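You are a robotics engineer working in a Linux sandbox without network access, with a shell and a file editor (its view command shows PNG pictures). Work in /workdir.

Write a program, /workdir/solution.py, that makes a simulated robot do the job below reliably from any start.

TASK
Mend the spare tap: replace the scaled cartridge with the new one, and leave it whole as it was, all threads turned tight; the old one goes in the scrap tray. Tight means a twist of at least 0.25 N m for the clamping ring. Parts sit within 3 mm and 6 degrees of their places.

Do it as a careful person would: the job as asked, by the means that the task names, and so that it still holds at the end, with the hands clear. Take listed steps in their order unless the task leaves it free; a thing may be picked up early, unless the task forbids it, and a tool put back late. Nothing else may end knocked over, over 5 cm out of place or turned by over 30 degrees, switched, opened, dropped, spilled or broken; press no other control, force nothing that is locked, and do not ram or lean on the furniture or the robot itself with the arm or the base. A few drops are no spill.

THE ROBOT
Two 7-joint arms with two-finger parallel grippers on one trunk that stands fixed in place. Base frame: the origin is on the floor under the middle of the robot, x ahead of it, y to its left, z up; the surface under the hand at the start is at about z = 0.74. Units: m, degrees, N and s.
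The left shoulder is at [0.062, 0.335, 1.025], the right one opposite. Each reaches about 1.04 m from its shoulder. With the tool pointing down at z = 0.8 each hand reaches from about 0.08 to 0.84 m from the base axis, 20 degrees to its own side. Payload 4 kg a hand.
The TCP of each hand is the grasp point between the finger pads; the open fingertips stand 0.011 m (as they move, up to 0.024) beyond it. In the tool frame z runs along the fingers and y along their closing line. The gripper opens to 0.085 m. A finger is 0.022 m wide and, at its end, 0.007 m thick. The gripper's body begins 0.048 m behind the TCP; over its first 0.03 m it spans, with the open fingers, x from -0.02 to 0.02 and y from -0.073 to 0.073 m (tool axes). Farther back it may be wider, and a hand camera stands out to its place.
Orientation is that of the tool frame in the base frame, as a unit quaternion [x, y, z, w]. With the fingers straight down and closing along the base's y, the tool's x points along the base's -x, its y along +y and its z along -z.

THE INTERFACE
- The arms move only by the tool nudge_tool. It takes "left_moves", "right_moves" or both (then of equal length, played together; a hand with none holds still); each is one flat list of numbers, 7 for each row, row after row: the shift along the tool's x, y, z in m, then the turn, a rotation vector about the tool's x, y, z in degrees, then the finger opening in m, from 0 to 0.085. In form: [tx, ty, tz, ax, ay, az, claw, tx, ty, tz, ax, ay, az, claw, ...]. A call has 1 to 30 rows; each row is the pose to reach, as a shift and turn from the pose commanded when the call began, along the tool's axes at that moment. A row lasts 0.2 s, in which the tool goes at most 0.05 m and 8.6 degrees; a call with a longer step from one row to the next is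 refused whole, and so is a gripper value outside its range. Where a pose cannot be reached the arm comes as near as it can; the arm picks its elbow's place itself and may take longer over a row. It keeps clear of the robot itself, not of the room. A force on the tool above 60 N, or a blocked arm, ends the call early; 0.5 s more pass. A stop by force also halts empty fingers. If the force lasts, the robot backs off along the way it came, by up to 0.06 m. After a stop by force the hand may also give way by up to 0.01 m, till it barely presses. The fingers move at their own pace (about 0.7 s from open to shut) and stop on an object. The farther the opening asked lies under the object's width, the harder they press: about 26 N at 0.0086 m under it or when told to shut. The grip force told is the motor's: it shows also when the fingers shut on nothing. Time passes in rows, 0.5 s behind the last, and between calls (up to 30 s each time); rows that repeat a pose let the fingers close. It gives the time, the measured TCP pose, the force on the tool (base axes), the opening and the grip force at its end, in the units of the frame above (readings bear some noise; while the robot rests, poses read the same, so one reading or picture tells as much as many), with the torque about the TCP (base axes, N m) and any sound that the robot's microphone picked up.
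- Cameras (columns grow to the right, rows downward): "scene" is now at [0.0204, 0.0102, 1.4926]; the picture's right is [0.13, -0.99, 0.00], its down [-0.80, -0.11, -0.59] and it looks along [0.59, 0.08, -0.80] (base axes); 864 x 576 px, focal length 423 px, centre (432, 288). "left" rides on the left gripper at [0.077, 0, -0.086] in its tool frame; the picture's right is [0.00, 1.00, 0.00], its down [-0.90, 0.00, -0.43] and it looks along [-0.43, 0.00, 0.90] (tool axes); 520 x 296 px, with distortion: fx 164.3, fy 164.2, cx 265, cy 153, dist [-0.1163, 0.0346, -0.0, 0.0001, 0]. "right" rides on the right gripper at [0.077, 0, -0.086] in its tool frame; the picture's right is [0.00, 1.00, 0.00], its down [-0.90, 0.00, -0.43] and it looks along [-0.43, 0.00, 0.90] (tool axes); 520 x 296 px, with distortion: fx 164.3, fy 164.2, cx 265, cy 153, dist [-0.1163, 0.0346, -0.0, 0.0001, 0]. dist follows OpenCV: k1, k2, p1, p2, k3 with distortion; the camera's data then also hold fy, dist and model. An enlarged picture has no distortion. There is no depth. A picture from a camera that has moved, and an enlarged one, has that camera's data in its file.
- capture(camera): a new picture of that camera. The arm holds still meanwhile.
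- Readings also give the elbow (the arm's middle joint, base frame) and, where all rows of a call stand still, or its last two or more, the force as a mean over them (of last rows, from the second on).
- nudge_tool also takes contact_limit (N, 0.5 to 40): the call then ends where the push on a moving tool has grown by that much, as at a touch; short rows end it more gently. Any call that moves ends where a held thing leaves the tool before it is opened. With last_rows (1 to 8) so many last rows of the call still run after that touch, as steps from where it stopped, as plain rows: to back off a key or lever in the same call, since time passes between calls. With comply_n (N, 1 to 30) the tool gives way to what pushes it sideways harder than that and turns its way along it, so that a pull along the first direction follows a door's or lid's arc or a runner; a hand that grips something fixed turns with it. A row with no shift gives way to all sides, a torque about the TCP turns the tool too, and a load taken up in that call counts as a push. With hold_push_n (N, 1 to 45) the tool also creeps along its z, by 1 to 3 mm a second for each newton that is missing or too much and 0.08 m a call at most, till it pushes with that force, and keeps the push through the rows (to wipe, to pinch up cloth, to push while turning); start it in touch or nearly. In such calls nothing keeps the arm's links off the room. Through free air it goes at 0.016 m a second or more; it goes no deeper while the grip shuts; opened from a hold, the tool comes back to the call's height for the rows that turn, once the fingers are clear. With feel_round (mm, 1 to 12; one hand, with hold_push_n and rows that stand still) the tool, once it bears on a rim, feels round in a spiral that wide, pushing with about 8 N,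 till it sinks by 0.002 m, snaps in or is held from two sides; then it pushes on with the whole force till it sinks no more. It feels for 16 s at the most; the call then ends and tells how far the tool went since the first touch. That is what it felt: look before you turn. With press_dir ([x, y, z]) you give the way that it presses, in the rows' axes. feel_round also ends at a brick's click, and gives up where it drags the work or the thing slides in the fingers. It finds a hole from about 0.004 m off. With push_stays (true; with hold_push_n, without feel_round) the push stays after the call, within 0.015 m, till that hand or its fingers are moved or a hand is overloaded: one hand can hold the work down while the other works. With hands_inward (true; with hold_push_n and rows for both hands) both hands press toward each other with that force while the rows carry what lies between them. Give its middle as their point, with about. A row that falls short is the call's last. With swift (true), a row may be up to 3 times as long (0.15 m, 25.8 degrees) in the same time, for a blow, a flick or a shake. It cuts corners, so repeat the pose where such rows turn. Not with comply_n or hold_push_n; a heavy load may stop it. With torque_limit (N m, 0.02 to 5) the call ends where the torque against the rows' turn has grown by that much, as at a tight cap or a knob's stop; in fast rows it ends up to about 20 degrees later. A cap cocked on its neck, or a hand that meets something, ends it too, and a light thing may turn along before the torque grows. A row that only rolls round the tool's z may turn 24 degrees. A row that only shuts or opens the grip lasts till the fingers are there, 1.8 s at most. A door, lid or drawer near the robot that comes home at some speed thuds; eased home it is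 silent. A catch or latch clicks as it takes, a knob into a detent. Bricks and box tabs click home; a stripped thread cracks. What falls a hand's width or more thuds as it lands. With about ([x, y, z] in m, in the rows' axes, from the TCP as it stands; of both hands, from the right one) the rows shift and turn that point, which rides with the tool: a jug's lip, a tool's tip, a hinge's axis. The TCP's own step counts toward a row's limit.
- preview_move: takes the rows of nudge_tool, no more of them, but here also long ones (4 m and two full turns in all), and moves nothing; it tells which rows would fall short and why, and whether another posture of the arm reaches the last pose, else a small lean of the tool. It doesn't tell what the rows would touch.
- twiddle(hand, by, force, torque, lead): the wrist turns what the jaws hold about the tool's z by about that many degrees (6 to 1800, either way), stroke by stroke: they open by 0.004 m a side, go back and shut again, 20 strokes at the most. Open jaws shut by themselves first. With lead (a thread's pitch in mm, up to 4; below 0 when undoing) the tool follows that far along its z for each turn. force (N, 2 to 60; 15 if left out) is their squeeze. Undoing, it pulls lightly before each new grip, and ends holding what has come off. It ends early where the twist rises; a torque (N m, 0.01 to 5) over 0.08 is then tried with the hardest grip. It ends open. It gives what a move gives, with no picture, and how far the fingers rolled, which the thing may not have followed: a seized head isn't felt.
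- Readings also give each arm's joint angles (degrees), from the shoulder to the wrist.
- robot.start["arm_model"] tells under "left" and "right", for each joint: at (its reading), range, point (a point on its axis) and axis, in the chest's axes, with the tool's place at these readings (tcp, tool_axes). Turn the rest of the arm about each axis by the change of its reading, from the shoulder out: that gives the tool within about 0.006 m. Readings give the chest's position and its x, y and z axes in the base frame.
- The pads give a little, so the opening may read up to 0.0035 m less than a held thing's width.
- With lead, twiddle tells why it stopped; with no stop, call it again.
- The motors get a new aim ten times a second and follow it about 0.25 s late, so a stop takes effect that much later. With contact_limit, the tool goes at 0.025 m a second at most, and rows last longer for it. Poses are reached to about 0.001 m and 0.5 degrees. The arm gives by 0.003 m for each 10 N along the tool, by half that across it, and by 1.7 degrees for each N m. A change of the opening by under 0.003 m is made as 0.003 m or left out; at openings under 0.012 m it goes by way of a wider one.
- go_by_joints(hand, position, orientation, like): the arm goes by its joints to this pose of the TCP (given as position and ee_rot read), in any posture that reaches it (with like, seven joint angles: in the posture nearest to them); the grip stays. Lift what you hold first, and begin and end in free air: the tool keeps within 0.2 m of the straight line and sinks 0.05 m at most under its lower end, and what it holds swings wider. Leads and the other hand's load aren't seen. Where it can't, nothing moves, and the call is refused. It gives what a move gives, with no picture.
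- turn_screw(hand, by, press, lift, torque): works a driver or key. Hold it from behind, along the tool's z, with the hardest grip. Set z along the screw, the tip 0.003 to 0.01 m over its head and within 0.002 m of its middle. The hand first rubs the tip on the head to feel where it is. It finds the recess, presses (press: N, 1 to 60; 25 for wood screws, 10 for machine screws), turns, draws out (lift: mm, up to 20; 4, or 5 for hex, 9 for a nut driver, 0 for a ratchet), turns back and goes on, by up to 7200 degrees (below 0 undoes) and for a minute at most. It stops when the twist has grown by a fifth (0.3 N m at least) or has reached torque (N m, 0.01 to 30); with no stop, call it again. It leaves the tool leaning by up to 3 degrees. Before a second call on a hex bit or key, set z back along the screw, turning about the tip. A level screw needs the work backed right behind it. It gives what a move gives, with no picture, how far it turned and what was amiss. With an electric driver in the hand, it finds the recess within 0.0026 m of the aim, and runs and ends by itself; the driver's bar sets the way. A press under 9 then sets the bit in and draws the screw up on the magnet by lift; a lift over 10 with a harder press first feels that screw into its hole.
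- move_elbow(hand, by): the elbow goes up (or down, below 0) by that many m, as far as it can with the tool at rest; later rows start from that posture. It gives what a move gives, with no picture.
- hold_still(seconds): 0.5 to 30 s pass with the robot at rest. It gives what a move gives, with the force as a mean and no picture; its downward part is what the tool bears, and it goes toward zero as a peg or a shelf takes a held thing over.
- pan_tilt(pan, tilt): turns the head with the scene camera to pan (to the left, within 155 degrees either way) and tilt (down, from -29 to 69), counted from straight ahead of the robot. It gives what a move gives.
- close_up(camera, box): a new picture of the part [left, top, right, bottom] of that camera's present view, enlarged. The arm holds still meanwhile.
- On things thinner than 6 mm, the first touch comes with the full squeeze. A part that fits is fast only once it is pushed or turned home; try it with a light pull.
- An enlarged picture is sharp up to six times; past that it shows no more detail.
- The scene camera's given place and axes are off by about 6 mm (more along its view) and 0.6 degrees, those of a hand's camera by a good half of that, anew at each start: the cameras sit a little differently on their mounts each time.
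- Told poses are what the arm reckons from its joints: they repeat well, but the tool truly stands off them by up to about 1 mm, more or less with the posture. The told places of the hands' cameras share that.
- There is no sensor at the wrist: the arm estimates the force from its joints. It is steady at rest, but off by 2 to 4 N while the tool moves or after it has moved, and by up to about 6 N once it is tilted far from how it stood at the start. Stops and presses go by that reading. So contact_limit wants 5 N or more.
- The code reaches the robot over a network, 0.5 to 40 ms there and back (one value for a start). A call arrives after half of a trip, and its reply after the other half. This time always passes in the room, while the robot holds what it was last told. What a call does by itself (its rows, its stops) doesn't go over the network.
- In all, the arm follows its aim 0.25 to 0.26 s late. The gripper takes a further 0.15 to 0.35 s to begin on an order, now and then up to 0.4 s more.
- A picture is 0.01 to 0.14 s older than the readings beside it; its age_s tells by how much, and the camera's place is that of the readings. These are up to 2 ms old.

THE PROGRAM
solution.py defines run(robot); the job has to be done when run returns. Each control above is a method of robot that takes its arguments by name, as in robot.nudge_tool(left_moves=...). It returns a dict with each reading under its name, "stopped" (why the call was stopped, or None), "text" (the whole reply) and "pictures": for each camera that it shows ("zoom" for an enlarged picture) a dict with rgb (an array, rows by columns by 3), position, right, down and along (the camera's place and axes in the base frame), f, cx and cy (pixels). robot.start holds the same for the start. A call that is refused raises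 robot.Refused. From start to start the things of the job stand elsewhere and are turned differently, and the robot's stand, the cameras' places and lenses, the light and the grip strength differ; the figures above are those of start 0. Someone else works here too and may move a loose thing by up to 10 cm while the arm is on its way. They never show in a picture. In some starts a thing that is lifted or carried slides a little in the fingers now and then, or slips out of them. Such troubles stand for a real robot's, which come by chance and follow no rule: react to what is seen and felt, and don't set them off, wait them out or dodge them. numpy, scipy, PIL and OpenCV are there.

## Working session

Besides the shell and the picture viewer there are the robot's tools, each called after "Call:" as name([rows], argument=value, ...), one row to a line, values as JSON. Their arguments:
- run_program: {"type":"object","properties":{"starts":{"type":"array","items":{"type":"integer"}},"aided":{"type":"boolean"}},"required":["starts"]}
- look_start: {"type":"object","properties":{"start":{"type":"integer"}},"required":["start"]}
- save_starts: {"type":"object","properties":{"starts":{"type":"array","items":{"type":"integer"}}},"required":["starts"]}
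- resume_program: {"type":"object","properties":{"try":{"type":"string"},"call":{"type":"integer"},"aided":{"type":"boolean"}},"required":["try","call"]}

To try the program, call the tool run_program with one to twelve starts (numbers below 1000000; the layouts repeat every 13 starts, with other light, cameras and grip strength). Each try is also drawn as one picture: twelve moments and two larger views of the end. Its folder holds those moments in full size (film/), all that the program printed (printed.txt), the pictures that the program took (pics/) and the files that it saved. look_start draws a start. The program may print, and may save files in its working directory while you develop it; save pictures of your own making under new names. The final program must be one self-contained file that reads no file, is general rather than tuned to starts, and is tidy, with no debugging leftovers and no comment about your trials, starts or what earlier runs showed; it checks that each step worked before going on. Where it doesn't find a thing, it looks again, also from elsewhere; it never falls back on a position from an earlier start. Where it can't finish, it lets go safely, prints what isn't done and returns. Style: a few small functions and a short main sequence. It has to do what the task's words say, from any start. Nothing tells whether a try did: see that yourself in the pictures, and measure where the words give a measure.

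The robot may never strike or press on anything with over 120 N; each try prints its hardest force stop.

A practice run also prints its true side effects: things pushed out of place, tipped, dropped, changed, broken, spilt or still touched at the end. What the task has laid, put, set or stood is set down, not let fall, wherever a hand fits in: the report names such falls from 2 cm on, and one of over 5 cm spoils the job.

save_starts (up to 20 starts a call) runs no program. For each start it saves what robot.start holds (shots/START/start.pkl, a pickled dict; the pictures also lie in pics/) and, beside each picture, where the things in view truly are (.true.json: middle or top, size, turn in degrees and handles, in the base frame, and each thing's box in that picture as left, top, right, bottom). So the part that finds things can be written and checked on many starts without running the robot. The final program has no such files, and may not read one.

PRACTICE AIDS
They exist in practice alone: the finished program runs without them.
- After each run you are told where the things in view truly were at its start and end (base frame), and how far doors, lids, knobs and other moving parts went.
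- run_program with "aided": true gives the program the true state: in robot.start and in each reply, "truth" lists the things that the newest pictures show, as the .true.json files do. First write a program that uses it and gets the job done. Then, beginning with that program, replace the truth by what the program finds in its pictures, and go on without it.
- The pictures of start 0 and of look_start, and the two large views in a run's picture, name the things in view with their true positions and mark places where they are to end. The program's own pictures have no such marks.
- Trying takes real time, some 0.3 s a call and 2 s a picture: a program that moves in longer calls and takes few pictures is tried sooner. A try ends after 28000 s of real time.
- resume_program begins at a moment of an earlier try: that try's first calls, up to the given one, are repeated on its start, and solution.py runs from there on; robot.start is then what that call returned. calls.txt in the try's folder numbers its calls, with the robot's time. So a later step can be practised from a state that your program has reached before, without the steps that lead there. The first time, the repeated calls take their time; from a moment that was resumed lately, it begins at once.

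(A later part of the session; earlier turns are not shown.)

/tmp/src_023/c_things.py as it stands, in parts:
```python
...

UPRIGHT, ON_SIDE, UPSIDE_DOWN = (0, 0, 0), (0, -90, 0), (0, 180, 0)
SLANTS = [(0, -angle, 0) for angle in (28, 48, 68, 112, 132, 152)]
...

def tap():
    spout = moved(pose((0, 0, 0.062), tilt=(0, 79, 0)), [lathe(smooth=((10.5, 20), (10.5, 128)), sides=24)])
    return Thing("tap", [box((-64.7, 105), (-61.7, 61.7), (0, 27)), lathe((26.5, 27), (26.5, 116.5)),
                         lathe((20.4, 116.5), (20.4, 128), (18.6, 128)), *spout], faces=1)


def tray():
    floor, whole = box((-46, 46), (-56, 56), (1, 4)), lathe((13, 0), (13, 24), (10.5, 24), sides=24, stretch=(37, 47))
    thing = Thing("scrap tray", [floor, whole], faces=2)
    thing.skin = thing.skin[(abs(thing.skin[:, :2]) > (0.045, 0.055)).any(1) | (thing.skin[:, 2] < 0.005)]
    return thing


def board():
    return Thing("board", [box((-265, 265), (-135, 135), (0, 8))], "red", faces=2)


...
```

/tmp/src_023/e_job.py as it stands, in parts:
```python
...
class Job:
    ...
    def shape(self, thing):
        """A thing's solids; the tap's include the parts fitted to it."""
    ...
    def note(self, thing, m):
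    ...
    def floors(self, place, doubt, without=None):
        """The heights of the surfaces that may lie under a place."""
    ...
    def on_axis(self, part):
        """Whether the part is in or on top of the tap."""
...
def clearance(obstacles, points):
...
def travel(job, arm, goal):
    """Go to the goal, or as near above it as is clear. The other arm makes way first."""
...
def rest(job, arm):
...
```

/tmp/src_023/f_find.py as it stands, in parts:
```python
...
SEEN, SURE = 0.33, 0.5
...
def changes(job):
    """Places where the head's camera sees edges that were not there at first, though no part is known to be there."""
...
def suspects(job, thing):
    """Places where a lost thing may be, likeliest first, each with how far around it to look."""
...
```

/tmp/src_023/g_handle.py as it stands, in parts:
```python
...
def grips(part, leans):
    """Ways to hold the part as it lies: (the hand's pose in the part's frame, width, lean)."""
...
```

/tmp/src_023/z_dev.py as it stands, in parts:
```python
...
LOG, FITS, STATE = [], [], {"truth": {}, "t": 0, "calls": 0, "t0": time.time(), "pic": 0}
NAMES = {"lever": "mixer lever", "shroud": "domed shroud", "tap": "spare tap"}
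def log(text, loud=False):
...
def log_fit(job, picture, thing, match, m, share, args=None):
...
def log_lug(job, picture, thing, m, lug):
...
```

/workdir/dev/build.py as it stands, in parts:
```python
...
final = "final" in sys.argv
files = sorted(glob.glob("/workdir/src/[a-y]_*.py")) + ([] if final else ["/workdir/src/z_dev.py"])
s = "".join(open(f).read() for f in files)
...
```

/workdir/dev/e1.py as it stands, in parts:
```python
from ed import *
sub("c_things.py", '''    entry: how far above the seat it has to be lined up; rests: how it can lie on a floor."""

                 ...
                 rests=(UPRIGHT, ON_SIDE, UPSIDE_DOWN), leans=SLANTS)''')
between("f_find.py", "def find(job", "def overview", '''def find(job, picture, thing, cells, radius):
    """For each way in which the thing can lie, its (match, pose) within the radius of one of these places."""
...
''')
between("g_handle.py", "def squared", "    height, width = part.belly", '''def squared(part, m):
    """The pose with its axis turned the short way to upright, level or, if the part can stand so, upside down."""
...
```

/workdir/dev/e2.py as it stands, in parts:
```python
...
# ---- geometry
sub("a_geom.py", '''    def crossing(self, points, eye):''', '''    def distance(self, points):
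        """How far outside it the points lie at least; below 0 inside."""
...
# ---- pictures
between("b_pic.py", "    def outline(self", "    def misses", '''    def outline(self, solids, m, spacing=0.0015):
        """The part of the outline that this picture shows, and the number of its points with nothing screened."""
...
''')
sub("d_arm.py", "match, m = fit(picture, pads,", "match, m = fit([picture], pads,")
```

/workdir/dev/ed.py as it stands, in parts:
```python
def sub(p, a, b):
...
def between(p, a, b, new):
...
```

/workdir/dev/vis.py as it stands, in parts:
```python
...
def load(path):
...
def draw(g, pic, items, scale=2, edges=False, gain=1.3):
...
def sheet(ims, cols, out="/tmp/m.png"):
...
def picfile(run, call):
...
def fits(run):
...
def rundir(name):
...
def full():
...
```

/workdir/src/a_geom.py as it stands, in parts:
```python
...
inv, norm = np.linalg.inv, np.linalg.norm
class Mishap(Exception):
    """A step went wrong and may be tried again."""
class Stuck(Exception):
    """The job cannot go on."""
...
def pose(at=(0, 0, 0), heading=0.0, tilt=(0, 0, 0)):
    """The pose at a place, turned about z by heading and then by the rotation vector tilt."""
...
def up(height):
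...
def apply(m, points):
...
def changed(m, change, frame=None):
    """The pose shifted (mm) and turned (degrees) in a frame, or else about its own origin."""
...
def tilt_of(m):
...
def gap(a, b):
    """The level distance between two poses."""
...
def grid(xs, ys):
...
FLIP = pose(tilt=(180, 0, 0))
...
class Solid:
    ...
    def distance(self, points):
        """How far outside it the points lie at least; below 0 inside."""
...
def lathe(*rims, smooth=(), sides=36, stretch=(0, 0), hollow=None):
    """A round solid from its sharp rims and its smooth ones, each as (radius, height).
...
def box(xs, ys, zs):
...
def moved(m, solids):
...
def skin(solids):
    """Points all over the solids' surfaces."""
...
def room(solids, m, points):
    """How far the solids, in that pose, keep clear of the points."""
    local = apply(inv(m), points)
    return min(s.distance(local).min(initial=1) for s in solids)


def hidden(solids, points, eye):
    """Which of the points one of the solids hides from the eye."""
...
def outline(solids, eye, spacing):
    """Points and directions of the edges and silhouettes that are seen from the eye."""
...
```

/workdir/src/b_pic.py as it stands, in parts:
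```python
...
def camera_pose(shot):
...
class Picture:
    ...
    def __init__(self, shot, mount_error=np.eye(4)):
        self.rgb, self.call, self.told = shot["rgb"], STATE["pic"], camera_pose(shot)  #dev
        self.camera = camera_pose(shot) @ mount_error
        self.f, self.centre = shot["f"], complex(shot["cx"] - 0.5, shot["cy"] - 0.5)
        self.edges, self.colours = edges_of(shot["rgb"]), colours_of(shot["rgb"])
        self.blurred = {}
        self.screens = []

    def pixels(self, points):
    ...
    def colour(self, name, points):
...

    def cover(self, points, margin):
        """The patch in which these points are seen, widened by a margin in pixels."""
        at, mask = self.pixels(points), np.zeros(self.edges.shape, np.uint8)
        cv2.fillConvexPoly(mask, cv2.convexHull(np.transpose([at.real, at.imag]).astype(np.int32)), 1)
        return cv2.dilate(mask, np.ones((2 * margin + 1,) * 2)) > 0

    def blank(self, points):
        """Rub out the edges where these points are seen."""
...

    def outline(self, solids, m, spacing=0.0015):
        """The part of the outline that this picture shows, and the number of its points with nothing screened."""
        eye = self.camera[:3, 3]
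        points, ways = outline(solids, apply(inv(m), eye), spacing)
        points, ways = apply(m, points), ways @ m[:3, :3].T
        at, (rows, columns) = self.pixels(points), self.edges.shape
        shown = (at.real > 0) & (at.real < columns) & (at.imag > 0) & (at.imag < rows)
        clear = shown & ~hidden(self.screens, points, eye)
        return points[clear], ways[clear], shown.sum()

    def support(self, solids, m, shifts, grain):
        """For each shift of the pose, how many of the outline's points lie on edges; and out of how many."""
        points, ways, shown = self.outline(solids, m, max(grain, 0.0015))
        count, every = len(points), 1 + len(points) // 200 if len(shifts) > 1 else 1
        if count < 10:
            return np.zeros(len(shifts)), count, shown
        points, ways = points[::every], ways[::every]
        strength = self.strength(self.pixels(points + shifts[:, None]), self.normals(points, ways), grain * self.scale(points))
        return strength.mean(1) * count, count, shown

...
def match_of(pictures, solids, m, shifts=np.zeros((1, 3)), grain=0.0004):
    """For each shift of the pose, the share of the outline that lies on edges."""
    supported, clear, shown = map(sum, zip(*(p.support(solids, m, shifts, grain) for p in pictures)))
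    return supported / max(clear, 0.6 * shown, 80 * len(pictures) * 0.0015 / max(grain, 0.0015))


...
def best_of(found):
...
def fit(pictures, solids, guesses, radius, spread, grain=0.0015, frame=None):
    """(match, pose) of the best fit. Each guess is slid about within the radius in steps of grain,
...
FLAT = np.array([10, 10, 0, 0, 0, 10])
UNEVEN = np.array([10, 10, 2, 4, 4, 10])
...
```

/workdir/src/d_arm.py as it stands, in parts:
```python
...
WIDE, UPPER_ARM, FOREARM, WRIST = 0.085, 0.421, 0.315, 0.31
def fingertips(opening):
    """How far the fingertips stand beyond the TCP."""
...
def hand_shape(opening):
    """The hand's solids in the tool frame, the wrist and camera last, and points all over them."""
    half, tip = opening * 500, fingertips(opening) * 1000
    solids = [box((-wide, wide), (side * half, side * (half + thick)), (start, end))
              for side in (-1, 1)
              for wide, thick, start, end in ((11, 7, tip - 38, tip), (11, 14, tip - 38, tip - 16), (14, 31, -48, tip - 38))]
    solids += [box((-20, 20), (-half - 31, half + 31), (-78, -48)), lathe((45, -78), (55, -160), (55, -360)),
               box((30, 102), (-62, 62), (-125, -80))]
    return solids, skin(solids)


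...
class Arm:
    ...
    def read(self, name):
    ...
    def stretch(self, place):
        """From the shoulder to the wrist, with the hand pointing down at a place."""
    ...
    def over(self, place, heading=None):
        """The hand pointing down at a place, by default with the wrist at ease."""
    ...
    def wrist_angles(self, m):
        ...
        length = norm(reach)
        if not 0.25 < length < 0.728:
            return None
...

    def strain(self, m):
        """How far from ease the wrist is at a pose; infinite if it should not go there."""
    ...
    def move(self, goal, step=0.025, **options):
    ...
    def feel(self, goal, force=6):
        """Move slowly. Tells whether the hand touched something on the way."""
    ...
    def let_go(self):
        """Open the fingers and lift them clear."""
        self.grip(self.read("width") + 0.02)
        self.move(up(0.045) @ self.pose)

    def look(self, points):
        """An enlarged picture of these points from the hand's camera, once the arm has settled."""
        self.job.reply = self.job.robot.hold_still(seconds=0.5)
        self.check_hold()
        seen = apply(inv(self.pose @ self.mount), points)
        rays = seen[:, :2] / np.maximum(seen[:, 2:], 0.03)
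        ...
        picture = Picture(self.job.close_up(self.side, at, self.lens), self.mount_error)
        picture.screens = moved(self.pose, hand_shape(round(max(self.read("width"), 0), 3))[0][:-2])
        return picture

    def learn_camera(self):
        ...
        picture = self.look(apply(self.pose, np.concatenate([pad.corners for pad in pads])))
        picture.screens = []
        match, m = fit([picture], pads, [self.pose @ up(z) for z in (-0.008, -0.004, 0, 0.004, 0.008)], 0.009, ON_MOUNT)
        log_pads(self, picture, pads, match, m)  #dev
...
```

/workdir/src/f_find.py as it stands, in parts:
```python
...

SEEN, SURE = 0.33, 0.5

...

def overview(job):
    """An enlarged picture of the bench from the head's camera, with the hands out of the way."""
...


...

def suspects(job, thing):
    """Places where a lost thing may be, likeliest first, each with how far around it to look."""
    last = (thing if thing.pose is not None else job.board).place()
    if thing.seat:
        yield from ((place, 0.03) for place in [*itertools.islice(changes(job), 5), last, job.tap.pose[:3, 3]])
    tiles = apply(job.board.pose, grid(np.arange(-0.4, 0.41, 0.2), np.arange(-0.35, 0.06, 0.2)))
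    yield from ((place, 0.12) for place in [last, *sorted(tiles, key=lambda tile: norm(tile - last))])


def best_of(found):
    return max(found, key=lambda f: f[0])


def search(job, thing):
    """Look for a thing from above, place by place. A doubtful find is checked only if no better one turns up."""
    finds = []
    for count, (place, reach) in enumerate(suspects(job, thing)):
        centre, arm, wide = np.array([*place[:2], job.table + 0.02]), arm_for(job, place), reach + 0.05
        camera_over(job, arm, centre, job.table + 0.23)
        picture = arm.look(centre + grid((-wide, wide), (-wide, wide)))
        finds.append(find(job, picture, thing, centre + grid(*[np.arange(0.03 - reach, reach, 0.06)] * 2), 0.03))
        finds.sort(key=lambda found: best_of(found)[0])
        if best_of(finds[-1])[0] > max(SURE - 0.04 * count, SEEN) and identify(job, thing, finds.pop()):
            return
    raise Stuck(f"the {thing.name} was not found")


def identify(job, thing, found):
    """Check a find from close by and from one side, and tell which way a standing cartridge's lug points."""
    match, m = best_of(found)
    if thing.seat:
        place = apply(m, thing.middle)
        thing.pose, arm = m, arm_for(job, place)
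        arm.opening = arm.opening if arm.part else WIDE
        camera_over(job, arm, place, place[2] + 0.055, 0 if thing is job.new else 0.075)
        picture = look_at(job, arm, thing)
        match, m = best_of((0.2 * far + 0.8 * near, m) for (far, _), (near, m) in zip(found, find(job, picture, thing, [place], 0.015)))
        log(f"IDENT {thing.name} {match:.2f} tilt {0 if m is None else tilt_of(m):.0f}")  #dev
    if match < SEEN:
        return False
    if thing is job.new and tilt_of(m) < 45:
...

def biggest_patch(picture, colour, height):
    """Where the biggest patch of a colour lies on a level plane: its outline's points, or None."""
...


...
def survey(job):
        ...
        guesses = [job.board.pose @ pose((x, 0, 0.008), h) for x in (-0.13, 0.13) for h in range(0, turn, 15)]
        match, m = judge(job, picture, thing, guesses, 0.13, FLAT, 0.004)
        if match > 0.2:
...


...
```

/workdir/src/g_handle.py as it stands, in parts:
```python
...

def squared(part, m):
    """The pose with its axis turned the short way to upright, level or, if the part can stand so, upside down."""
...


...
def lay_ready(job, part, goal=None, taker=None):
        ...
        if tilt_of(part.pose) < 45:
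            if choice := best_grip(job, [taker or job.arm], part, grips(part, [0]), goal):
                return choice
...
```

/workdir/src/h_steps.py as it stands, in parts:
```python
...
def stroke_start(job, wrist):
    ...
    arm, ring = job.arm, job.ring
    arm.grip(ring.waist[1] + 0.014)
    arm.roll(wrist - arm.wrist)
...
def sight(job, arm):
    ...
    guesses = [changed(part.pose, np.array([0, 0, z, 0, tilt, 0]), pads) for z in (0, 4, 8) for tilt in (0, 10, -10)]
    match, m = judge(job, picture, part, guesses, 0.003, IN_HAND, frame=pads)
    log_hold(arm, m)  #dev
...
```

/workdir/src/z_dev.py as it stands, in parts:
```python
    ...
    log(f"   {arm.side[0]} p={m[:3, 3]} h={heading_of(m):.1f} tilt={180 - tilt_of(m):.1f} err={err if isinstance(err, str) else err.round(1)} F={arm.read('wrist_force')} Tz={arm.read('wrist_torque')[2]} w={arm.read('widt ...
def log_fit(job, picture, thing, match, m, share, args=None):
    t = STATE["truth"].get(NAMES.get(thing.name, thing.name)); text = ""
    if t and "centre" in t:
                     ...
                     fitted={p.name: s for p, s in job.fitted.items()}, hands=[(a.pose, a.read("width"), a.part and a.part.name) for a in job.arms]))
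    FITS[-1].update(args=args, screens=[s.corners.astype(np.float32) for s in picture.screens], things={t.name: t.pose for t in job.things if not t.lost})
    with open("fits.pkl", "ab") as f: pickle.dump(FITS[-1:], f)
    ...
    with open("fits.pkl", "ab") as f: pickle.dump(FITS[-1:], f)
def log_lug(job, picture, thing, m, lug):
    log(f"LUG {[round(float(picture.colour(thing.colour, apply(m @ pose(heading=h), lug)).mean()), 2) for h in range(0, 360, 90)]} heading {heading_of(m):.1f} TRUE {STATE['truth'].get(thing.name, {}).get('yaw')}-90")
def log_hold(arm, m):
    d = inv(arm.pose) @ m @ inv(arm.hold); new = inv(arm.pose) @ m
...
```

```bash
cd /workdir/dev; cat > e3.py <<'EOF'
from ed import *
sub("b_pic.py", "80 * len(pictures) * 0.0015 / max(grain, 0.0015))", "50 * len(pictures))")
sub("a_geom.py", '''    local = apply(inv(m), points)
    return min(s.distance(local).min(initial=1) for s in solids)''', '''    local, corners = apply(inv(m), points), np.concatenate([s.corners for s in solids])
    local = local[((local > corners.min(0) - 0.02) & (local < corners.max(0) + 0.02)).all(1)]
    return min(s.distance(local).min(initial=0.02) for s in solids)''')
between("c_things.py", "UPRIGHT, ON_SIDE, UPSIDE_DOWN =", "def tap():", '''UPRIGHT, ON_SIDE, UPSIDE_DOWN = np.eye(4), pose(tilt=(0, -90, 0)), pose(tilt=(0, 180, 0))
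SLANTS = [pose(tilt=(0, -angle, 0)) for angle in (28, 48, 68, 112, 132, 152)]


class Thing:
    """faces: in how many directions it looks the same; paint: points at which its colour shows;
    rests: how it can lie on a floor; leans: how it can lie propped up on something."""
    rests, leans = [UPRIGHT], []

    def __init__(self, name, solids, colour="plain", faces=2):
        self.name, self.solids, self.colour, self.faces = name, solids, colour, faces
        self.skin = self.paint = skin(solids)
        self.middle = (self.skin.min(0) + self.skin.max(0)) / 2
        self.pose, self.lost = None, True

    def place(self):
        return apply(self.pose, self.middle)

    def foot(self, m):
        """The height of its lowest point in that pose."""
        return apply(m, self.skin)[:, 2].min()

    def rested(self, m, floor):
        return up(floor - self.foot(m)) @ m

    def attitudes(self, tilt):
        """Its poses on a floor with that tilt, turned every way, with its middle over the origin."""
        period = 360 / self.faces if abs(tilt[2, 2]) > 0.99 and self.faces > 2 else 360
        return [self.rested(pose(heading=heading) @ tilt @ pose(-self.middle), 0)
                for heading in np.arange(0, period, 12 if period == 360 else 30)]

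    def tipped(self, m, angle):
        """The pose tipped to every side, as if one edge were propped up."""
        ways = np.linspace(0, 2 * np.pi, max(6, angle // 3), endpoint=False)
        tips = [np.array([0, 0, 0, np.cos(way), np.sin(way), 0]) * angle for way in ways]
        return [self.rested(changed(m, tip, pose(apply(m, self.middle))), self.foot(m)) for tip in tips]


class Part(Thing):
    """A part of the tap. seat: its foot's height in the tap; entry: how far above that it has to be lined up;
    tips: the height of the fingertips that hold it from above;
    pinches: where it can be held, the usual place first, as (frame, length along that frame's z, width, faces)."""

    def __init__(self, name, solids, colour, paint, seat, entry, tips, pinches, faces=12,
                 rests=(UPRIGHT, ON_SIDE, UPSIDE_DOWN), leans=SLANTS):
        super().__init__(name, solids, colour, faces)
        self.paint = lathe((paint[0], paint[1]), (paint[0], paint[1] + 1)).corners
        self.seat, self.entry, self.tips, self.pinches, self.width = seat, entry, tips, pinches, pinches[0][2]
        self.rests, self.leans = rests, leans
        self.stands = [np.array([self.rested(tilt @ pose(heading=spin), 0) for spin in range(0, 360, 15 if tilt is ON_SIDE else 360)])
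                       for tilt in rests]


def cartridge(name, colour):
    solids = [lathe((17.5, 0), (17.5, 36)), lathe((12.5, 50), smooth=((12.5, 36), (11.5, 51))),
              box((-4.4, 4.4), (-4.4, 4.4), (51, 71)), box((17, 20.3), (-2.3, 2.3), (28, 36))]
    pinches = [(up(0.053), 0.018, 0.009, 24), (up(0.037), 0.013, 0.025, 24), (up(0), 0.036, 0.035, 24)]
    return Part(name, solids, colour, paint=(9, 42), seat=0.092, entry=0.036, tips=0.0525, pinches=pinches,
                faces=4, rests=(UPRIGHT, ON_SIDE), leans=SLANTS[:-1])


def lever():
    root = pose((0.02, 0, 0.0187), tilt=(0, 87, 0))
    solids = [lathe((21.7, 0), (7.5, 0), (18.7, 25.2), smooth=((21.7, 20.5), (9, 25.8))),
              *moved(root, [box((-2.25, 2.25), (-7, 7), (0, 65))])]
    leans = [pose(tilt=(0, pitch, 0)) @ pose(tilt=(roll, 0, 0))
             for roll in range(0, 360, 45) for pitch in (-22, 0, 25) if pitch or roll % 90]
    return Part("lever", solids, "plain", paint=(14, 15), seat=0.144, entry=0.019, tips=0.0015,
                pinches=[(up(0), 0.0205, 0.044, 24), (root, 0.065, 0.014, 2)], faces=2,
                rests=(UPRIGHT, pose(tilt=(90, 8, 8)), pose(tilt=(-90, 8, -8)), UPSIDE_DOWN), leans=leans)


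def shroud():
    solids = [lathe((26.5, 0), (26.5, 19), (13.2, 27), (24.5, 0), hollow=lathe((25, -1), (25, 18), (13.7, 27.5)))]
    return Part("shroud", solids, "plain", paint=(19, 20), seat=0.116, entry=0.017, tips=0.0015,
                pinches=[(up(0), 0.019, 0.053, 24)])


def ring():
    solids = [lathe((23.2, 0), (23.2, 15), (13, 15), (20.8, 0), hollow=lathe((21.3, -1), (21.3, 9), (13.5, 15.5)))]
    return Part("clamping ring", solids, "brass", paint=(16.5, 12), seat=0.118, entry=0.012, tips=0.0015,
                pinches=[(up(0), 0.015, 0.0475, 24)])


''')
sub("c_things.py", 'thing = Thing("scrap tray", [floor, whole], faces=2)', 'thing = Thing("scrap tray", [floor, whole])')
sub("c_things.py", '"red", faces=2)', '"red")')
sub("d_arm.py", "lathe((45, -78), (55, -160), (55, -360))", "lathe((45, -78), (55, -160), (55, -360), sides=24)")
sub("d_arm.py", '''        self.move(up(0.045) @ self.pose)''', '''        self.move(self.pose @ up(-0.045))''')
sub("d_arm.py", '''        if not 0.25 < length < 0.728:''', '''        if not 0.25 < length < 0.728 or y * self.sign < -0.53:''')

between("f_find.py", "SEEN, SURE", "def overview", '''SEEN, SURE = 0.33, 0.45


def judge(job, pictures, thing, guesses, radius, spread, grain=0.0015, frame=None):
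    """(match, pose) of a thing in pictures; no match if the colour there is not the thing's."""
    others = [s for t in job.others(thing) if t not in (job.tray, job.board)
              and not (thing is job.tap and t in job.fitted) for s in moved(t.pose, t.solids)]
    for picture in pictures:
        picture.screens = picture.hand + others
    match, m = fit(pictures, job.shape(thing), guesses, radius, spread, grain, frame)
    paint = np.concatenate([picture.tinted(thing.colour, apply(m, thing.paint)) for picture in pictures])
    log_fit(job, pictures, thing, match, m, paint.mean() if len(paint) else -1, (guesses, radius, spread, grain, frame))  #dev
    return (match if paint.sum() >= 0.4 * len(paint) else 0), m


def look_at(job, arm, thing):
    """A picture of a thing; of the tap, its top and the block behind it."""
    if thing is job.tap:
        return arm.look(apply(thing.pose, np.array([(0, 0, 0.09), (0, 0, 0.17)])), 0.04)
    return arm.look(apply(thing.pose, thing.skin[::9]), 0.012)


def measure(job, pictures, thing, guesses, radius, grain=0.0015):
    """(match, pose) of a thing, taken to rest as guessed unless the pictures tell otherwise."""
    match, m = judge(job, pictures, thing, guesses, radius, FLAT, grain)
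    if thing in job.parts and match > SEEN / 2:
        better, n = judge(job, pictures, thing, [m, *thing.tipped(m, 10)], 0.0045, UNEVEN)
        if better > match + 0.08 and (abs(n[2, 3] - m[2, 3]) > 0.005 or abs(tilt_of(n) - tilt_of(m)) > 4):
            m = n
        match = max(match, better - 0.05)
    return match, m


def confirm(job, picture, thing, radius=0.012):
    """Measure a thing near where it is thought to be."""
    match, m = measure(job, [picture], thing, [thing.pose], radius)
    if match < SEEN:
        thing.lost = True
        raise Mishap(f"the {thing.name} is not where it was")
    job.note(thing, m)


def viewpoints(job, arm, place):
    """Up to three poses, as unlike as can be, from which the hand's camera sees a place."""
    obstacles, tap = job.obstacles(None, job.table + 0.1), [] if job.tap.lost else moved(job.tap.pose, job.tap.solids)
    height, options, chosen = job.table + 0.235, [], []
    for heading, slope in itertools.product(range(0, 360, 30), (-0.2, 0, 0.3, 0.6)):
        aside = slope * (height - arm.mount[2, 3] - place[2])
        m = arm.over(np.array([*place[:2], height]), heading) @ pose((aside - arm.mount[0, 3], 0, 0))
        eye = (m @ arm.mount)[:3, 3]
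        if arm.strain(m) < np.inf and clearance(obstacles, apply(m, hand_shape(WIDE)[1])) > 0.014:
            options.append((m, eye, 0.1 * hidden(tap, place + grid((-0.02, 0.02), (-0.02, 0.02)), eye).sum() + arm.strain(m) / 3000))
    for _ in range(3 if options else 0):
        chosen.append(min(options, key=lambda o: o[2] - min((norm(o[1] - eye) for _, eye, _ in chosen), default=-gap(pose(o[1]), pose(place)))))
    return [m for m, _, _ in chosen]


def views(job, place, reach, count=3):
    """Pictures of a place from several sides, by the hand in use if it gets there, with the known parts rubbed out."""
    arms = sorted(job.arms, key=lambda arm: (arm.strain(arm.over(place + (0, 0, 0.05))) == np.inf, arm is not (job.busy or job.arm)))
    for arm in arms:
        if poses := viewpoints(job, arm, place)[:count]:
            break
    arm.opening, pictures = arm.opening if arm.part else WIDE, []
    for m in poses:
        travel(job, arm, m)
        pictures.append(arm.look(place + [(0, 0, -0.02), (0, 0, 0.04)], reach))
    for picture, part in itertools.product(pictures, job.parts):
        if not part.lost and not job.on_axis(part):
            picture.blank(apply(part.pose, part.skin))
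    return pictures


def find(job, pictures, thing, cells):
    """(match, pose) of a thing within 3 cm of one of these places, however it lies."""
    patch, props = grid(*[np.linspace(-0.04, 0.04, 30)] * 2), job.obstacles(thing, job.table + 0.02)
    cells = [cell for cell in cells if any(p.colour(thing.colour, cell + patch).mean() > 0.01 for p in pictures)]
    spots = [pose((*cell[:2], floor)) for cell in cells for floor in job.floors(cell, 0.03, thing)]
    propped = [spot for spot in spots if props.query(spot[:3, 3])[0] < 0.055]
    groups = [[spot @ m for m in thing.attitudes(tilt) for spot in spots] for tilt in thing.rests]
    groups.append([spot @ m for tilt in thing.leans for m in thing.attitudes(tilt) for spot in propped])
    return best_of(measure(job, pictures, thing, guesses, 0.03, 0.003) for guesses in groups if guesses)


def find_on_tap(job, pictures, part):
    """(match, pose) of a part that has fallen onto the tap's top."""
    upright = [job.tap.pose @ up(part.seat + rise) for rise in np.arange(0.002, 0.04, 0.006)]
    tipped = [n for m in upright for angle in (15, 30, 55) for n in part.tipped(m, angle)]
    return best_of([judge(job, pictures, part, upright, 0.006, UNEVEN), judge(job, pictures, part, tipped, 0.02, UNEVEN, 0.002)])


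''')
between("f_find.py", "def suspects", "def biggest_patch", '''def suspects(job, thing):
    """Places where a lost thing may be, likeliest first; in the end the whole bench is looked over."""
    last = (job.board if thing.pose is None else thing).place()
    if thing in job.parts:
        yield from itertools.islice(changes(job), 4)
    yield np.array([*last[:2], job.table + 0.025])
    if thing in job.parts:
        yield apply(job.tap.pose, np.array([0, 0, 0.145]))
    tiles = apply(job.board.pose, grid(np.arange(-0.4, 0.41, 0.2), np.arange(-0.35, 0.06, 0.2)) + (0, 0, 0.025))
    for tile in sorted(tiles, key=lambda tile: norm(tile - last)):
        match, m = find(job, views(job, tile, 0.17, 1), thing, tile + grid(*[np.arange(-0.09, 0.1, 0.06)] * 2))
        if match > SEEN:
            yield apply(m, thing.middle)


def search(job, thing):
    """Look for a thing place by place. A doubtful find is taken only if no better one turns up."""
    match, m = 0, None
    for count, place in enumerate(suspects(job, thing)):
        on_tap, pictures = place[2] > job.table + 0.12, views(job, place, 0.03 + norm(thing.middle - thing.skin, axis=1).max())
        found = find_on_tap(job, pictures, thing) if on_tap else find(job, pictures, thing, [place])
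        log_find(job, pictures, thing, place, found)  #dev
        if found[0] > match:
            match, m = found[0], lug_forward(job, pictures, thing, found[1])
        if match > max(SURE - 0.03 * count, SEEN):
            return job.note(thing, m)
    raise Stuck(f"the {thing.name} was not found")


def lug_forward(job, pictures, thing, m):
    """The pose; for the new cartridge, standing, turned so that x points to its lug."""
    if thing is not job.new or tilt_of(m) > 20:
        return m
    _, m = judge(job, pictures, thing, [m @ pose(heading=h) for h in range(0, 90, 10)], 0.0015, FLAT)
    lug = grid((0.019, 0.0195), (-0.001, 0, 0.001)) + (0, 0, 0.036)
    m = max((m @ pose(heading=h) for h in range(0, 360, 90)),
            key=lambda n: sum(picture.colour(thing.colour, apply(n, lug)).mean() for picture in pictures))
    log_lug(job, pictures, thing, m, lug)  #dev
    return m


''')
sub("f_find.py", "judge(job, picture, thing, guesses, 0.13", "judge(job, [picture], thing, guesses, 0.13")
sub("b_pic.py", "        self.screens = []\n", "        self.hand = self.screens = []\n")
sub("b_pic.py", '''    def cover(self''', '''    def tinted(self, name, points):
        """For each of the points that is not screened, whether it shows that colour."""
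        return self.colour(name, points)[0, ~hidden(self.screens, points, self.camera[:3, 3])]

    def cover(self''')
sub("d_arm.py", '''    def look(self, points):
        """An enlarged picture of these points from the hand's camera, once the arm has settled."""''', '''    def look(self, points, margin=0.0):
        """An enlarged picture of these points and a level margin round them, once the arm has settled."""''')
sub("d_arm.py", "seen = apply(inv(self.pose @ self.mount), points)", "seen = apply(inv(self.pose @ self.mount), (points[:, None] + grid(*[(-margin, margin)] * 2)).reshape(-1, 3))")
sub("d_arm.py", "picture.screens = moved(self.pose", "picture.hand = moved(self.pose")
sub("d_arm.py", "        picture.screens = []\n", "")

between("g_handle.py", "def squared", None, '''def top_grips(part):
    """Ways to hold a standing part from above: (the hand's pose in the part's frame, width, price)."""
    return [(pose((0, 0, part.tips + fingertips(part.width)), heading) @ FLIP, part.width, 0)
            for heading in np.arange(0, 360, 360 / part.faces)]


def any_grips(part):
    """All ways to pinch the part as it lies, the hand pointing more or less down.
    Those are cheapest that hold well, lean little and let it be set down upright."""
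    for frame, length, width, faces in part.pinches:
        line, fingers = np.linspace((0, 0, 0), (0, 0, length), 20), hand_shape(round(width + 0.002, 3))
        for turn, slope in itertools.product(np.arange(0, 360, 360 / faces), range(0, 360, 15)):
            way = pose(heading=turn) @ pose(tilt=(0, slope, 0))
            lean = 180 - tilt_of(part.pose @ frame @ way)
            if lean > 63 or abs((part.pose @ frame @ way)[2, 1]) > 0.5:
                continue
            for along, bite in itertools.product(np.arange(-0.003, length + 0.004, 0.006), (0.004, 0.009)):
                tips = up(along) @ way @ up(bite)
                x, _, z = apply(inv(tips), line).T
                held, grip = length * np.mean((abs(x) < 0.009) & (-0.03 < z) & (z < -0.003)), frame @ tips @ up(-fingertips(width))
                if held > 0.004 and apply(part.pose @ grip, fingers[1])[:, 2].min() > part.foot(part.pose) + 0.001 \\
                        and room(fingers[0], grip, part.skin) > -0.0005:
                    weak = 20000 * max(0, 0.012 - held) + 12000 * (0.009 - bite) + 2000 * norm((frame @ tips)[:3, 3] - part.paint.mean(0))
                    yield grip, width, weak + 4 * lean + landing(part, grip, width)[0]


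def landing(part, grip, width):
    """(price, attitude) of the most nearly upright way in which a part can be set down from this grip."""
    for stands in part.stands:
        m = stands[(stands @ grip)[:, 2, 2].argmin()]
        lean = 180 - tilt_of(m @ grip)
        if lean < 63 and apply(m @ grip, hand_shape(round(width, 3))[1])[:, 2].min() > 0.0005:
            return 500 * round(tilt_of(m) / 90) + 2 * lean, m
    return np.inf, UPRIGHT


def way_out(hand):
    """Shifts that take a hand back along its fingers and then up."""
    return [pose((0, 0, rise) - back * hand[:3, 2]) for back, rise in ((0, 0), (0.015, 0), (0.03, 0), (0.045, 0), (0.045, 0.03), (0.045, 0.06))]


def crowding(obstacles, hand, width, opening):
    """How near the hand, open or shut, comes to other things on its way to a pose, as a price; infinite if it touches them."""
    solids, least = hand_shape(round(width, 3))[0][:6] + hand_shape(round(opening, 3))[0], 0.02
    for shift in way_out(hand):
        least = min(least, room(solids, shift @ hand, obstacles))
        if least < 0.002:
            return np.inf
    return 8000 * (0.02 - least)


def best_grip(job, arms, part, grips, goal=None):
    """The handiest (arm, grip, width, opening) that brings the part out freely and, if given, to a goal; or None."""
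    obstacles, best, choice = job.obstacles(part, part.foot(part.pose) + 0.004).data, np.inf, None
    beside = obstacles[np.min([s.distance(apply(inv(part.pose), obstacles)) for s in part.solids], 0) > 0.002]
    options = [(price + extra + 400 * (arm is not job.arm), arm, grip, width, width + play)
               for (grip, width, price), arm, (play, extra) in itertools.product(grips, arms, ((0.02, 0), (0.009, 80)))]
    for price, arm, grip, width, opening in sorted(options, key=lambda option: option[0]):
        hand = part.pose @ grip
        if price < best:
            price += sum(map(arm.strain, [hand, hand @ up(-0.045)] + ([] if goal is None else [goal @ grip]))) / 2
        if price < best:
            price += crowding(obstacles, hand, width, opening)
        if price < best and all(room(part.solids, shift @ part.pose, beside) > -0.002 for shift in way_out(hand)):
            best, choice = price, (arm, grip, width, opening)
    return choice


def pick(job, part, arm, grip, width, opening):
    """Look once more from close by, then move in and close on the part."""
    thing = job.tap if part in job.fitted else part
    arm.opening = round(opening, 3)
    for _ in range(3):
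        travel(job, arm, part.pose @ grip @ up(-0.04))
        before = part.pose
        confirm(job, look_at(job, arm, thing), thing)
        if gap(before, part.pose) < 0.006:
            break
    arm.move(part.pose @ grip @ up(-0.035))
    arm.feel(part.pose @ grip, 8)
    short = (inv(part.pose @ grip) @ arm.pose)[2, 3] < -0.004
    if not short:
        arm.grip(0)
    if short or abs(arm.read("width") - width) > 0.004:
        thing.lost = True
        arm.let_go()
        raise Mishap(f"the fingers missed the {part.name}")
    hold = inv(arm.pose) @ part.pose
    arm.part, arm.held_width = part, arm.read("width")
    arm.hold = pose((0, -(hold @ grip)[1, 3], 0)) @ hold


def free_spot(job, arm, attitude):
    """A pose for the held part on the table before the board, turned any way and clear of everything else."""
    part, obstacles, ranked = arm.part, job.obstacles(arm.part, job.table + 0.006), []
    for spot in apply(job.board.pose, grid(np.arange(-0.27, 0.28, 0.03), (-0.2, -0.25))):
        for heading in range(0, 360, 30):
            m = part.rested(pose(spot, heading) @ attitude, job.table)
            price = job.arm.strain(job.arm.over(spot + (0, 0, 0.12))) + 1000 * (gap(m, job.tap.pose) + 0.3 * gap(m, part.pose))
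            ranked.append((price + sum(arm.strain(up(rise) @ m @ inv(arm.hold)) for rise in (0, 0.04)) / 2, m))
    ranked = sorted((r for r in ranked if r[0] < np.inf), key=lambda r: r[0])
    for space, (_, m) in itertools.product((0.036, 0.015), ranked):
        if clearance(obstacles, apply(m, part.skin)) > space and \\
                crowding(obstacles.data, m @ inv(arm.hold), arm.held_width, arm.held_width + 0.02) < 80:
            return m
    raise Stuck(f"there is no free place for the {part.name}")


def set_down(job, arm, goal):
    """Lower the held part till it stands, and let go."""
    part, hand = arm.part, goal @ inv(arm.hold)
    travel(job, arm, up(0.022) @ hand)
    for _ in range(2):
        if arm.pose[2, 3] > hand[2, 3] + 0.003:
            arm.feel(up(-0.008) @ hand)
    log(f"set down {part.name} high {arm.pose[2, 3] - hand[2, 3]:.4f}")  #dev
    if gap(arm.pose, hand) > 0.006 or arm.pose[2, 3] > hand[2, 3] + 0.018:
        raise Mishap(f"the {part.name} did not get down to its place")
    part.pose = up(goal[2, 3] - part.pose[2, 3]) @ part.pose
    arm.let_go()


def park(job, arm):
    """Set the held part down on a free spot, as upright as the grip allows."""
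    set_down(job, arm, free_spot(job, arm, landing(arm.part, inv(arm.hold), arm.held_width)[1]))


def fetch(job, part):
    """Bring a part that has fallen over or is hard to get at into the open, turning it toward upright."""
    choice = best_grip(job, job.arms, part, any_grips(part))
    if not choice:
        raise Stuck(f"no hand can get at the {part.name}")
    pick(job, part, *choice)
    arm = choice[0]
    if arm.feel(arm.pose @ up(-0.045), 10):
        arm.let_go()
    else:
        park(job, arm)
    rest(job, arm)
    part.lost = True


def lay_ready(job, part, goal=None, taker=None):
    """Bring the part to stand where a hand, by default the working one, can take it from above; gives that grip."""
    for _ in range(7):
        for arm in job.arms:
            if arm.part:
                park(job, arm)
        for thing in (job.tap, part):
            if thing.lost:
                search(job, thing)
        if tilt_of(part.pose) < 8 and (choice := best_grip(job, [taker or job.arm], part, top_grips(part), goal)):
            return choice
        fetch(job, part)
    raise Stuck(f"the {part.name} could not be stood up")
''')
s = open("/workdir/src/h_steps.py").read()
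s = s.replace("ring.waist[1]", "ring.width").replace("grips(part, [0])", "any_grips(part)").replace("judge(job, picture, part", "judge(job, [picture], part")
open("/workdir/src/h_steps.py", "w").write(s)

# ---- logging
sub("z_dev.py", "def log_fit(job, picture, thing, match, m, share, args=None):\n", "def log_fit(job, pictures, thing, match, m, share, args=None):\n    picture = pictures[-1]\n")
sub("z_dev.py", "FITS[-1].update(args=args, screens=[s.corners.astype(np.float32) for s in picture.screens], things=",
 "FITS[-1].update(views=[(p.call, p.camera, p.pixels(p.outline(job.shape(thing), m)[0]).astype(np.complex64), p.holder) for p in pictures], things=")
sub("z_dev.py", "def log_lug(job, picture, thing, m, lug):", "def log_lug(job, pictures, thing, m, lug):")
sub("z_dev.py", "float(picture.colour(thing.colour, apply(m @ pose(heading=h), lug)).mean())", "float(np.mean([p.colour(thing.colour, apply(m @ pose(heading=h), lug)).mean() for p in pictures]))")
sub("z_dev.py", "def log_hold", '''def log_find(job, pictures, thing, place, found):
    t = STATE["truth"].get(NAMES.get(thing.name, thing.name)); m = found[1]
    log(f"FOUND {thing.name} views {len(pictures)} at {place} match {found[0]:.2f} " + ("" if m is None else f"{apply(m, thing.middle)} tilt {tilt_of(m):.0f}") + (f" TRUE {t['centre']} tilt {t.get('tilt')}" if t else ""))
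    with open("finds.pkl", "ab") as f: pickle.dump([dict(name=thing.name, place=place, found=found, truth=t, all=STATE["truth"], call=STATE["calls"], views=[(p.call, p.camera, None, p.holder) for p in pictures],
        fitted={p.name: s for p, s in job.fitted.items()}, things={t.name: t.pose for t in job.things if not t.lost})], f)
def log_hold''')
sub("d_arm.py", "        return picture\n", "        picture.holder = self.pose, self.read('width')  #dev\n        return picture\n")
sub("b_pic.py", 'self.rgb, self.call, self.told = shot["rgb"], STATE["pic"], camera_pose(shot)  #dev', 'self.rgb, self.call, self.told, self.holder = shot["rgb"], STATE["pic"], camera_pose(shot), None  #dev')
EOF
python3 e3.py; python3 build.py; grep -n "self.rgb\|\.rgb" ../src/*.py; grep -n "\.seat\b" ../src/f_find.py ../src/e_job.py
```

```text
1557 lines
../src/b_pic.py:34:        self.rgb, self.call, self.told, self.holder = shot["rgb"], STATE["pic"], camera_pose(shot), None  #dev
../src/f_find.py:108:    before, now = (np.log(cv2.GaussianBlur(p.rgb.astype(np.float32), (0, 0), 1.5) + 20) for p in (first, overview(job)))
../src/f_find.py:89:    upright = [job.tap.pose @ up(part.seat + rise) for rise in np.arange(0.002, 0.04, 0.006)]
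../src/f_find.py:111:        for m in [job.tap.pose @ up(part.seat)] + [part.pose] * (not part.lost):
../src/e_job.py:15:        self.fitted = {part: up(part.seat) for part in (self.old, self.ring, self.shroud, self.lever)}
```

```bash
cd /workdir/dev; cat > e4.py <<'EOF'
from ed import *
sub("b_pic.py", '''        self.rgb, self.call, self.told, self.holder = shot["rgb"], STATE["pic"], camera_pose(shot), None  #dev
        self.camera = camera_pose(shot) @ mount_error''', '''        self.call, self.told, self.holder = STATE["pic"], camera_pose(shot), None  #dev
        self.rgb, self.camera = shot["rgb"], camera_pose(shot) @ mount_error''')
between("b_pic.py", "    def tinted", "    def cover", '''    def shows(self, points):
        """Which of the points lie within the picture, and which of those nothing screens."""
        at, (rows, columns) = self.pixels(points), self.edges.shape
        within = (at.real > 0) & (at.real < columns) & (at.imag > 0) & (at.imag < rows)
        return within, within & ~hidden(self.screens, points, self.camera[:3, 3])

''')
between("b_pic.py", "    def outline(self", "    def support", '''    def outline(self, solids, m, spacing=0.0015):
        """The part of the outline that this picture shows, and the number of its points with nothing screened."""
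        points, ways = outline(solids, apply(inv(m), self.camera[:3, 3]), spacing)
        points, ways = apply(m, points), ways @ m[:3, :3].T
        within, clear = self.shows(points)
        return points[clear], ways[clear], within.sum()

''')
sub("f_find.py", "    paint = np.concatenate([picture.tinted(thing.colour, apply(m, thing.paint)) for picture in pictures])\n",
 "    points = apply(m, thing.paint)\n    paint = np.concatenate([p.colour(thing.colour, points)[0, p.shows(points)[1]] for p in pictures])\n")
EOF
python3 e4.py; python3 build.py
cat > ft.py <<'EOF'
"""offline job state + pictures from logs"""
from vis import *
import time, pickle, re
g = full()
for n in ("log", "log_fit", "log_lug"): g[n] = lambda *a, **k: None
class A(g["Arm"]):
    def __init__(s, job, side):
        s.job, s.side, s.sign = job, side, 1 if side == "left" else -1
        s.shoulder = np.array([0.06, 0.33 * s.sign, 1.025]); s.part = None; s.mount = g["pose"]((0.077, 0, -0.086))
class J(g["Job"]):
    def __init__(s):
        G = g; s.table = 0.74
        s.board, s.tap, s.tray, s.leaflet = G["board"](), G["tap"](), G["tray"](), G["leaflet"]()
        s.lever, s.shroud, s.ring = G["lever"](), G["shroud"](), G["ring"]()
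        s.old, s.new = G["cartridge"]("scaled cartridge", os.environ.get("OLD", "plain")), G["cartridge"]("new cartridge", "blue")
        s.parts = [s.lever, s.shroud, s.ring, s.old, s.new]; s.things = [s.board, s.tap, s.tray, s.leaflet, *s.parts]
        s.by = {t.name: t for t in s.things}; s.arms = [A(s, "left"), A(s, "right")]; s.busy = None
    def set(s, f):
        for t in s.things: t.pose, t.lost = f["things"].get(t.name), t.name not in f["things"]
        s.fitted = {s.by[n]: m for n, m in f["fitted"].items()}; s.table = s.board.pose[2, 3]
        s.arm = min(s.arms, key=lambda arm: max(np.linalg.norm(arm.stretch(s.tap.pose[:3, 3] + (0, 0, 0.21))), np.linalg.norm(arm.stretch(s.tray.pose[:3, 3] + (0, 0, 0.08))) - 0.02))
job = J()
def pic(run, f):
    p = g["Picture"](load(picfile(run, f["call"] - 1))); p.camera = f["camera"]
    h = min(f["hands"], key=lambda h: np.linalg.norm(h[0][:3, 3] - f["camera"][:3, 3]))
    p.hand = p.screens = g["moved"](h[0], g["hand_shape"](round(max(h[1], 0), 3))[0][:-2])
    return p
def pics(run, f):
    out = []
    for call, camera, _, (hand, width) in f["views"]:
        p = g["Picture"](load(picfile(run, call - 1))); p.camera = camera
        p.hand = p.screens = g["moved"](hand, g["hand_shape"](round(max(width, 0), 3))[0][:-2]); out.append(p)
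        for part in job.parts:
            if not part.lost and not job.on_axis(part): p.blank(g["apply"](part.pose, part.skin))
    return out
def finds(run):
    F = []
    with open(run + "/finds.pkl", "rb") as f:
        try:
            while True: F += pickle.load(f)
        except EOFError: return F
def best_at(run, c):
    L = [l.split() for l in open(run + "/log.txt") if " FIT " in l]
    c0 = max(int(l[0]) for l in L if int(l[0]) <= int(c))
    L = [(float(re.search(r"match=([-0-9.]+)", " ".join(l))[1]) * (float(re.search(r"col=([-0-9.]+)", " ".join(l))[1]) > 0.15), l[3]) for l in L if int(l[0]) == c0]
    return fits(run)[int(max(L)[1])]
EOF
cat > gt.py <<'EOF'
from ft import *
ims = []
for a in sys.argv[1:]:
    r, s, c = a.split(":"); run = rundir(f"{r}:{s}"); f = best_at(run, c); job.set(f); part = job.by[f["name"]]; job.note(part, f["pose"])
    t0 = time.time(); G = list(g["any_grips"](part)); t1 = time.time()
    ch = g["best_grip"](job, job.arms, part, G); t2 = time.time()
    text = f"{a} {part.name[:8]} tilt {g['tilt_of'](part.pose):.0f} n={len(G)} {t1 - t0:.1f}+{t2 - t1:.1f}s"
    p = pic(run, f); p.screens = []; items = [(part.solids, part.pose)]
    if ch:
        arm, grip, w, o = ch; hand = part.pose @ grip; price, att = g["landing"](part, grip, w)
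        arm.part, arm.hold, arm.held_width = part, np.linalg.inv(grip), w
        try: spot = g["free_spot"](job, arm, att)[:3, 3]
        except Exception as e: spot = e
        arm.part = None
        ob = job.obstacles(part, part.foot(part.pose) + 0.004).data
        text += f" {arm.side} w={w} o={o:.3f} lean {180 - g['tilt_of'](hand):.0f} room {20 - g['crowding'](ob, hand, w, o) / 8:.1f} tips {g['apply'](grip, np.array([0, 0, g['fingertips'](w)])) * 1000} -> tilt {g['tilt_of'](att):.0f} lean {180 - g['tilt_of'](att @ grip):.0f} at {spot}"
        items.append((g["hand_shape"](round(w, 3))[0][0:6:3], hand))
    print(text, flush=True)
    im = draw(g, p, items, 1, gain=1.1); ims.append(cv2.resize(im, (520, int(520 * im.shape[0] / im.shape[1]))))
sheet(ims, 3)
EOF
export OMP_NUM_THREADS=1; python3 gt.py 023:40:572 023:45:47 023:46:135 023:46:493 023:47:55 023:47:541 023:43:68 023:42:177 023:43:178 023:40:117 022:14:135 023:46:43
```

```text
1557 lines
023:40:572 new cart tilt 89 n=674 0.7+0.1s left w=0.025 o=0.045 lean 35 room 16.1 tips [-3.     -1.7321 44.    ] -> tilt 0 lean 60 at [ 0.3616 -0.1446  0.7399]
023:45:47 lever tilt 177 n=1004 0.6+0.1s right w=0.044 o=0.064 lean 3 room 12.2 tips [ 0.  0. 18.] -> tilt 180 lean 0 at [ 0.412  -0.0864  0.7671]
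023:46:135 lever tilt 16 n=695 0.5+0.2s left w=0.014 o=0.034 lean 5 room 18.4 tips [75.0507  0.     12.8798] -> tilt 0 lean 12 at [0.4609 0.0143 0.7403]
023:46:493 scaled c tilt 89 n=693 0.6+0.4s left w=0.035 o=0.055 lean 4 room 7.5 tips [-8.6933 -2.3294  3.    ] -> tilt 90 lean 0 at [0.4609 0.0743 0.7578]
023:47:55 lever tilt 29 n=1115 0.7+0.1s left w=0.014 o=0.034 lean 5 room 4.4 tips [39.8812 -0.     11.937 ] -> tilt 0 lean 33 at [0.461  0.0172 0.7401]
023:47:541 new cart tilt 90 n=639 0.6+0.0s left w=0.009 o=0.029 lean 30 room 20.0 tips [-7.7942  0.     63.5   ] -> tilt 0 lean 60 at [ 0.461  -0.0728  0.7401]
023:43:68 lever tilt 143 n=464 0.3+0.1s left w=0.044 o=0.064 lean 23 room 11.5 tips [-2.0173 -7.5286  7.5   ] -> tilt 90 lean 33 at [0.4102 0.0914 0.7622]
023:42:177 clamping tilt 179 n=307 0.3+0.5s
023:43:178 shroud tilt 178 n=1034 0.5+0.3s left w=0.053 o=0.073 lean 31 room 9.1 tips [-4.3467  1.1647 16.7942] -> tilt 90 lean 60 at [ 0.3623 -0.149   0.767 ]
023:40:117 shroud tilt 164 n=834 0.4+0.2s left w=0.053 o=0.073 lean 44 room 6.7 tips [-7.5286  2.0173  7.5   ] -> tilt 90 lean 30 at [ 0.4116 -0.1146  0.7664]
022:14:135 scaled c tilt 9 n=1998 1.8+0.0s left w=0.009 o=0.029 lean 9 room 20.0 tips [ 0.  0. 53.] -> tilt 0 lean 0 at [0.4126 0.2471 0.7396]
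023:46:43 lever tilt 176 n=1001 0.6+0.0s left w=0.044 o=0.064 lean 28 room 20.0 tips [ 0.      4.5    16.7942] -> tilt 90 lean 60 at [0.4609 0.0143 0.762 ]
```

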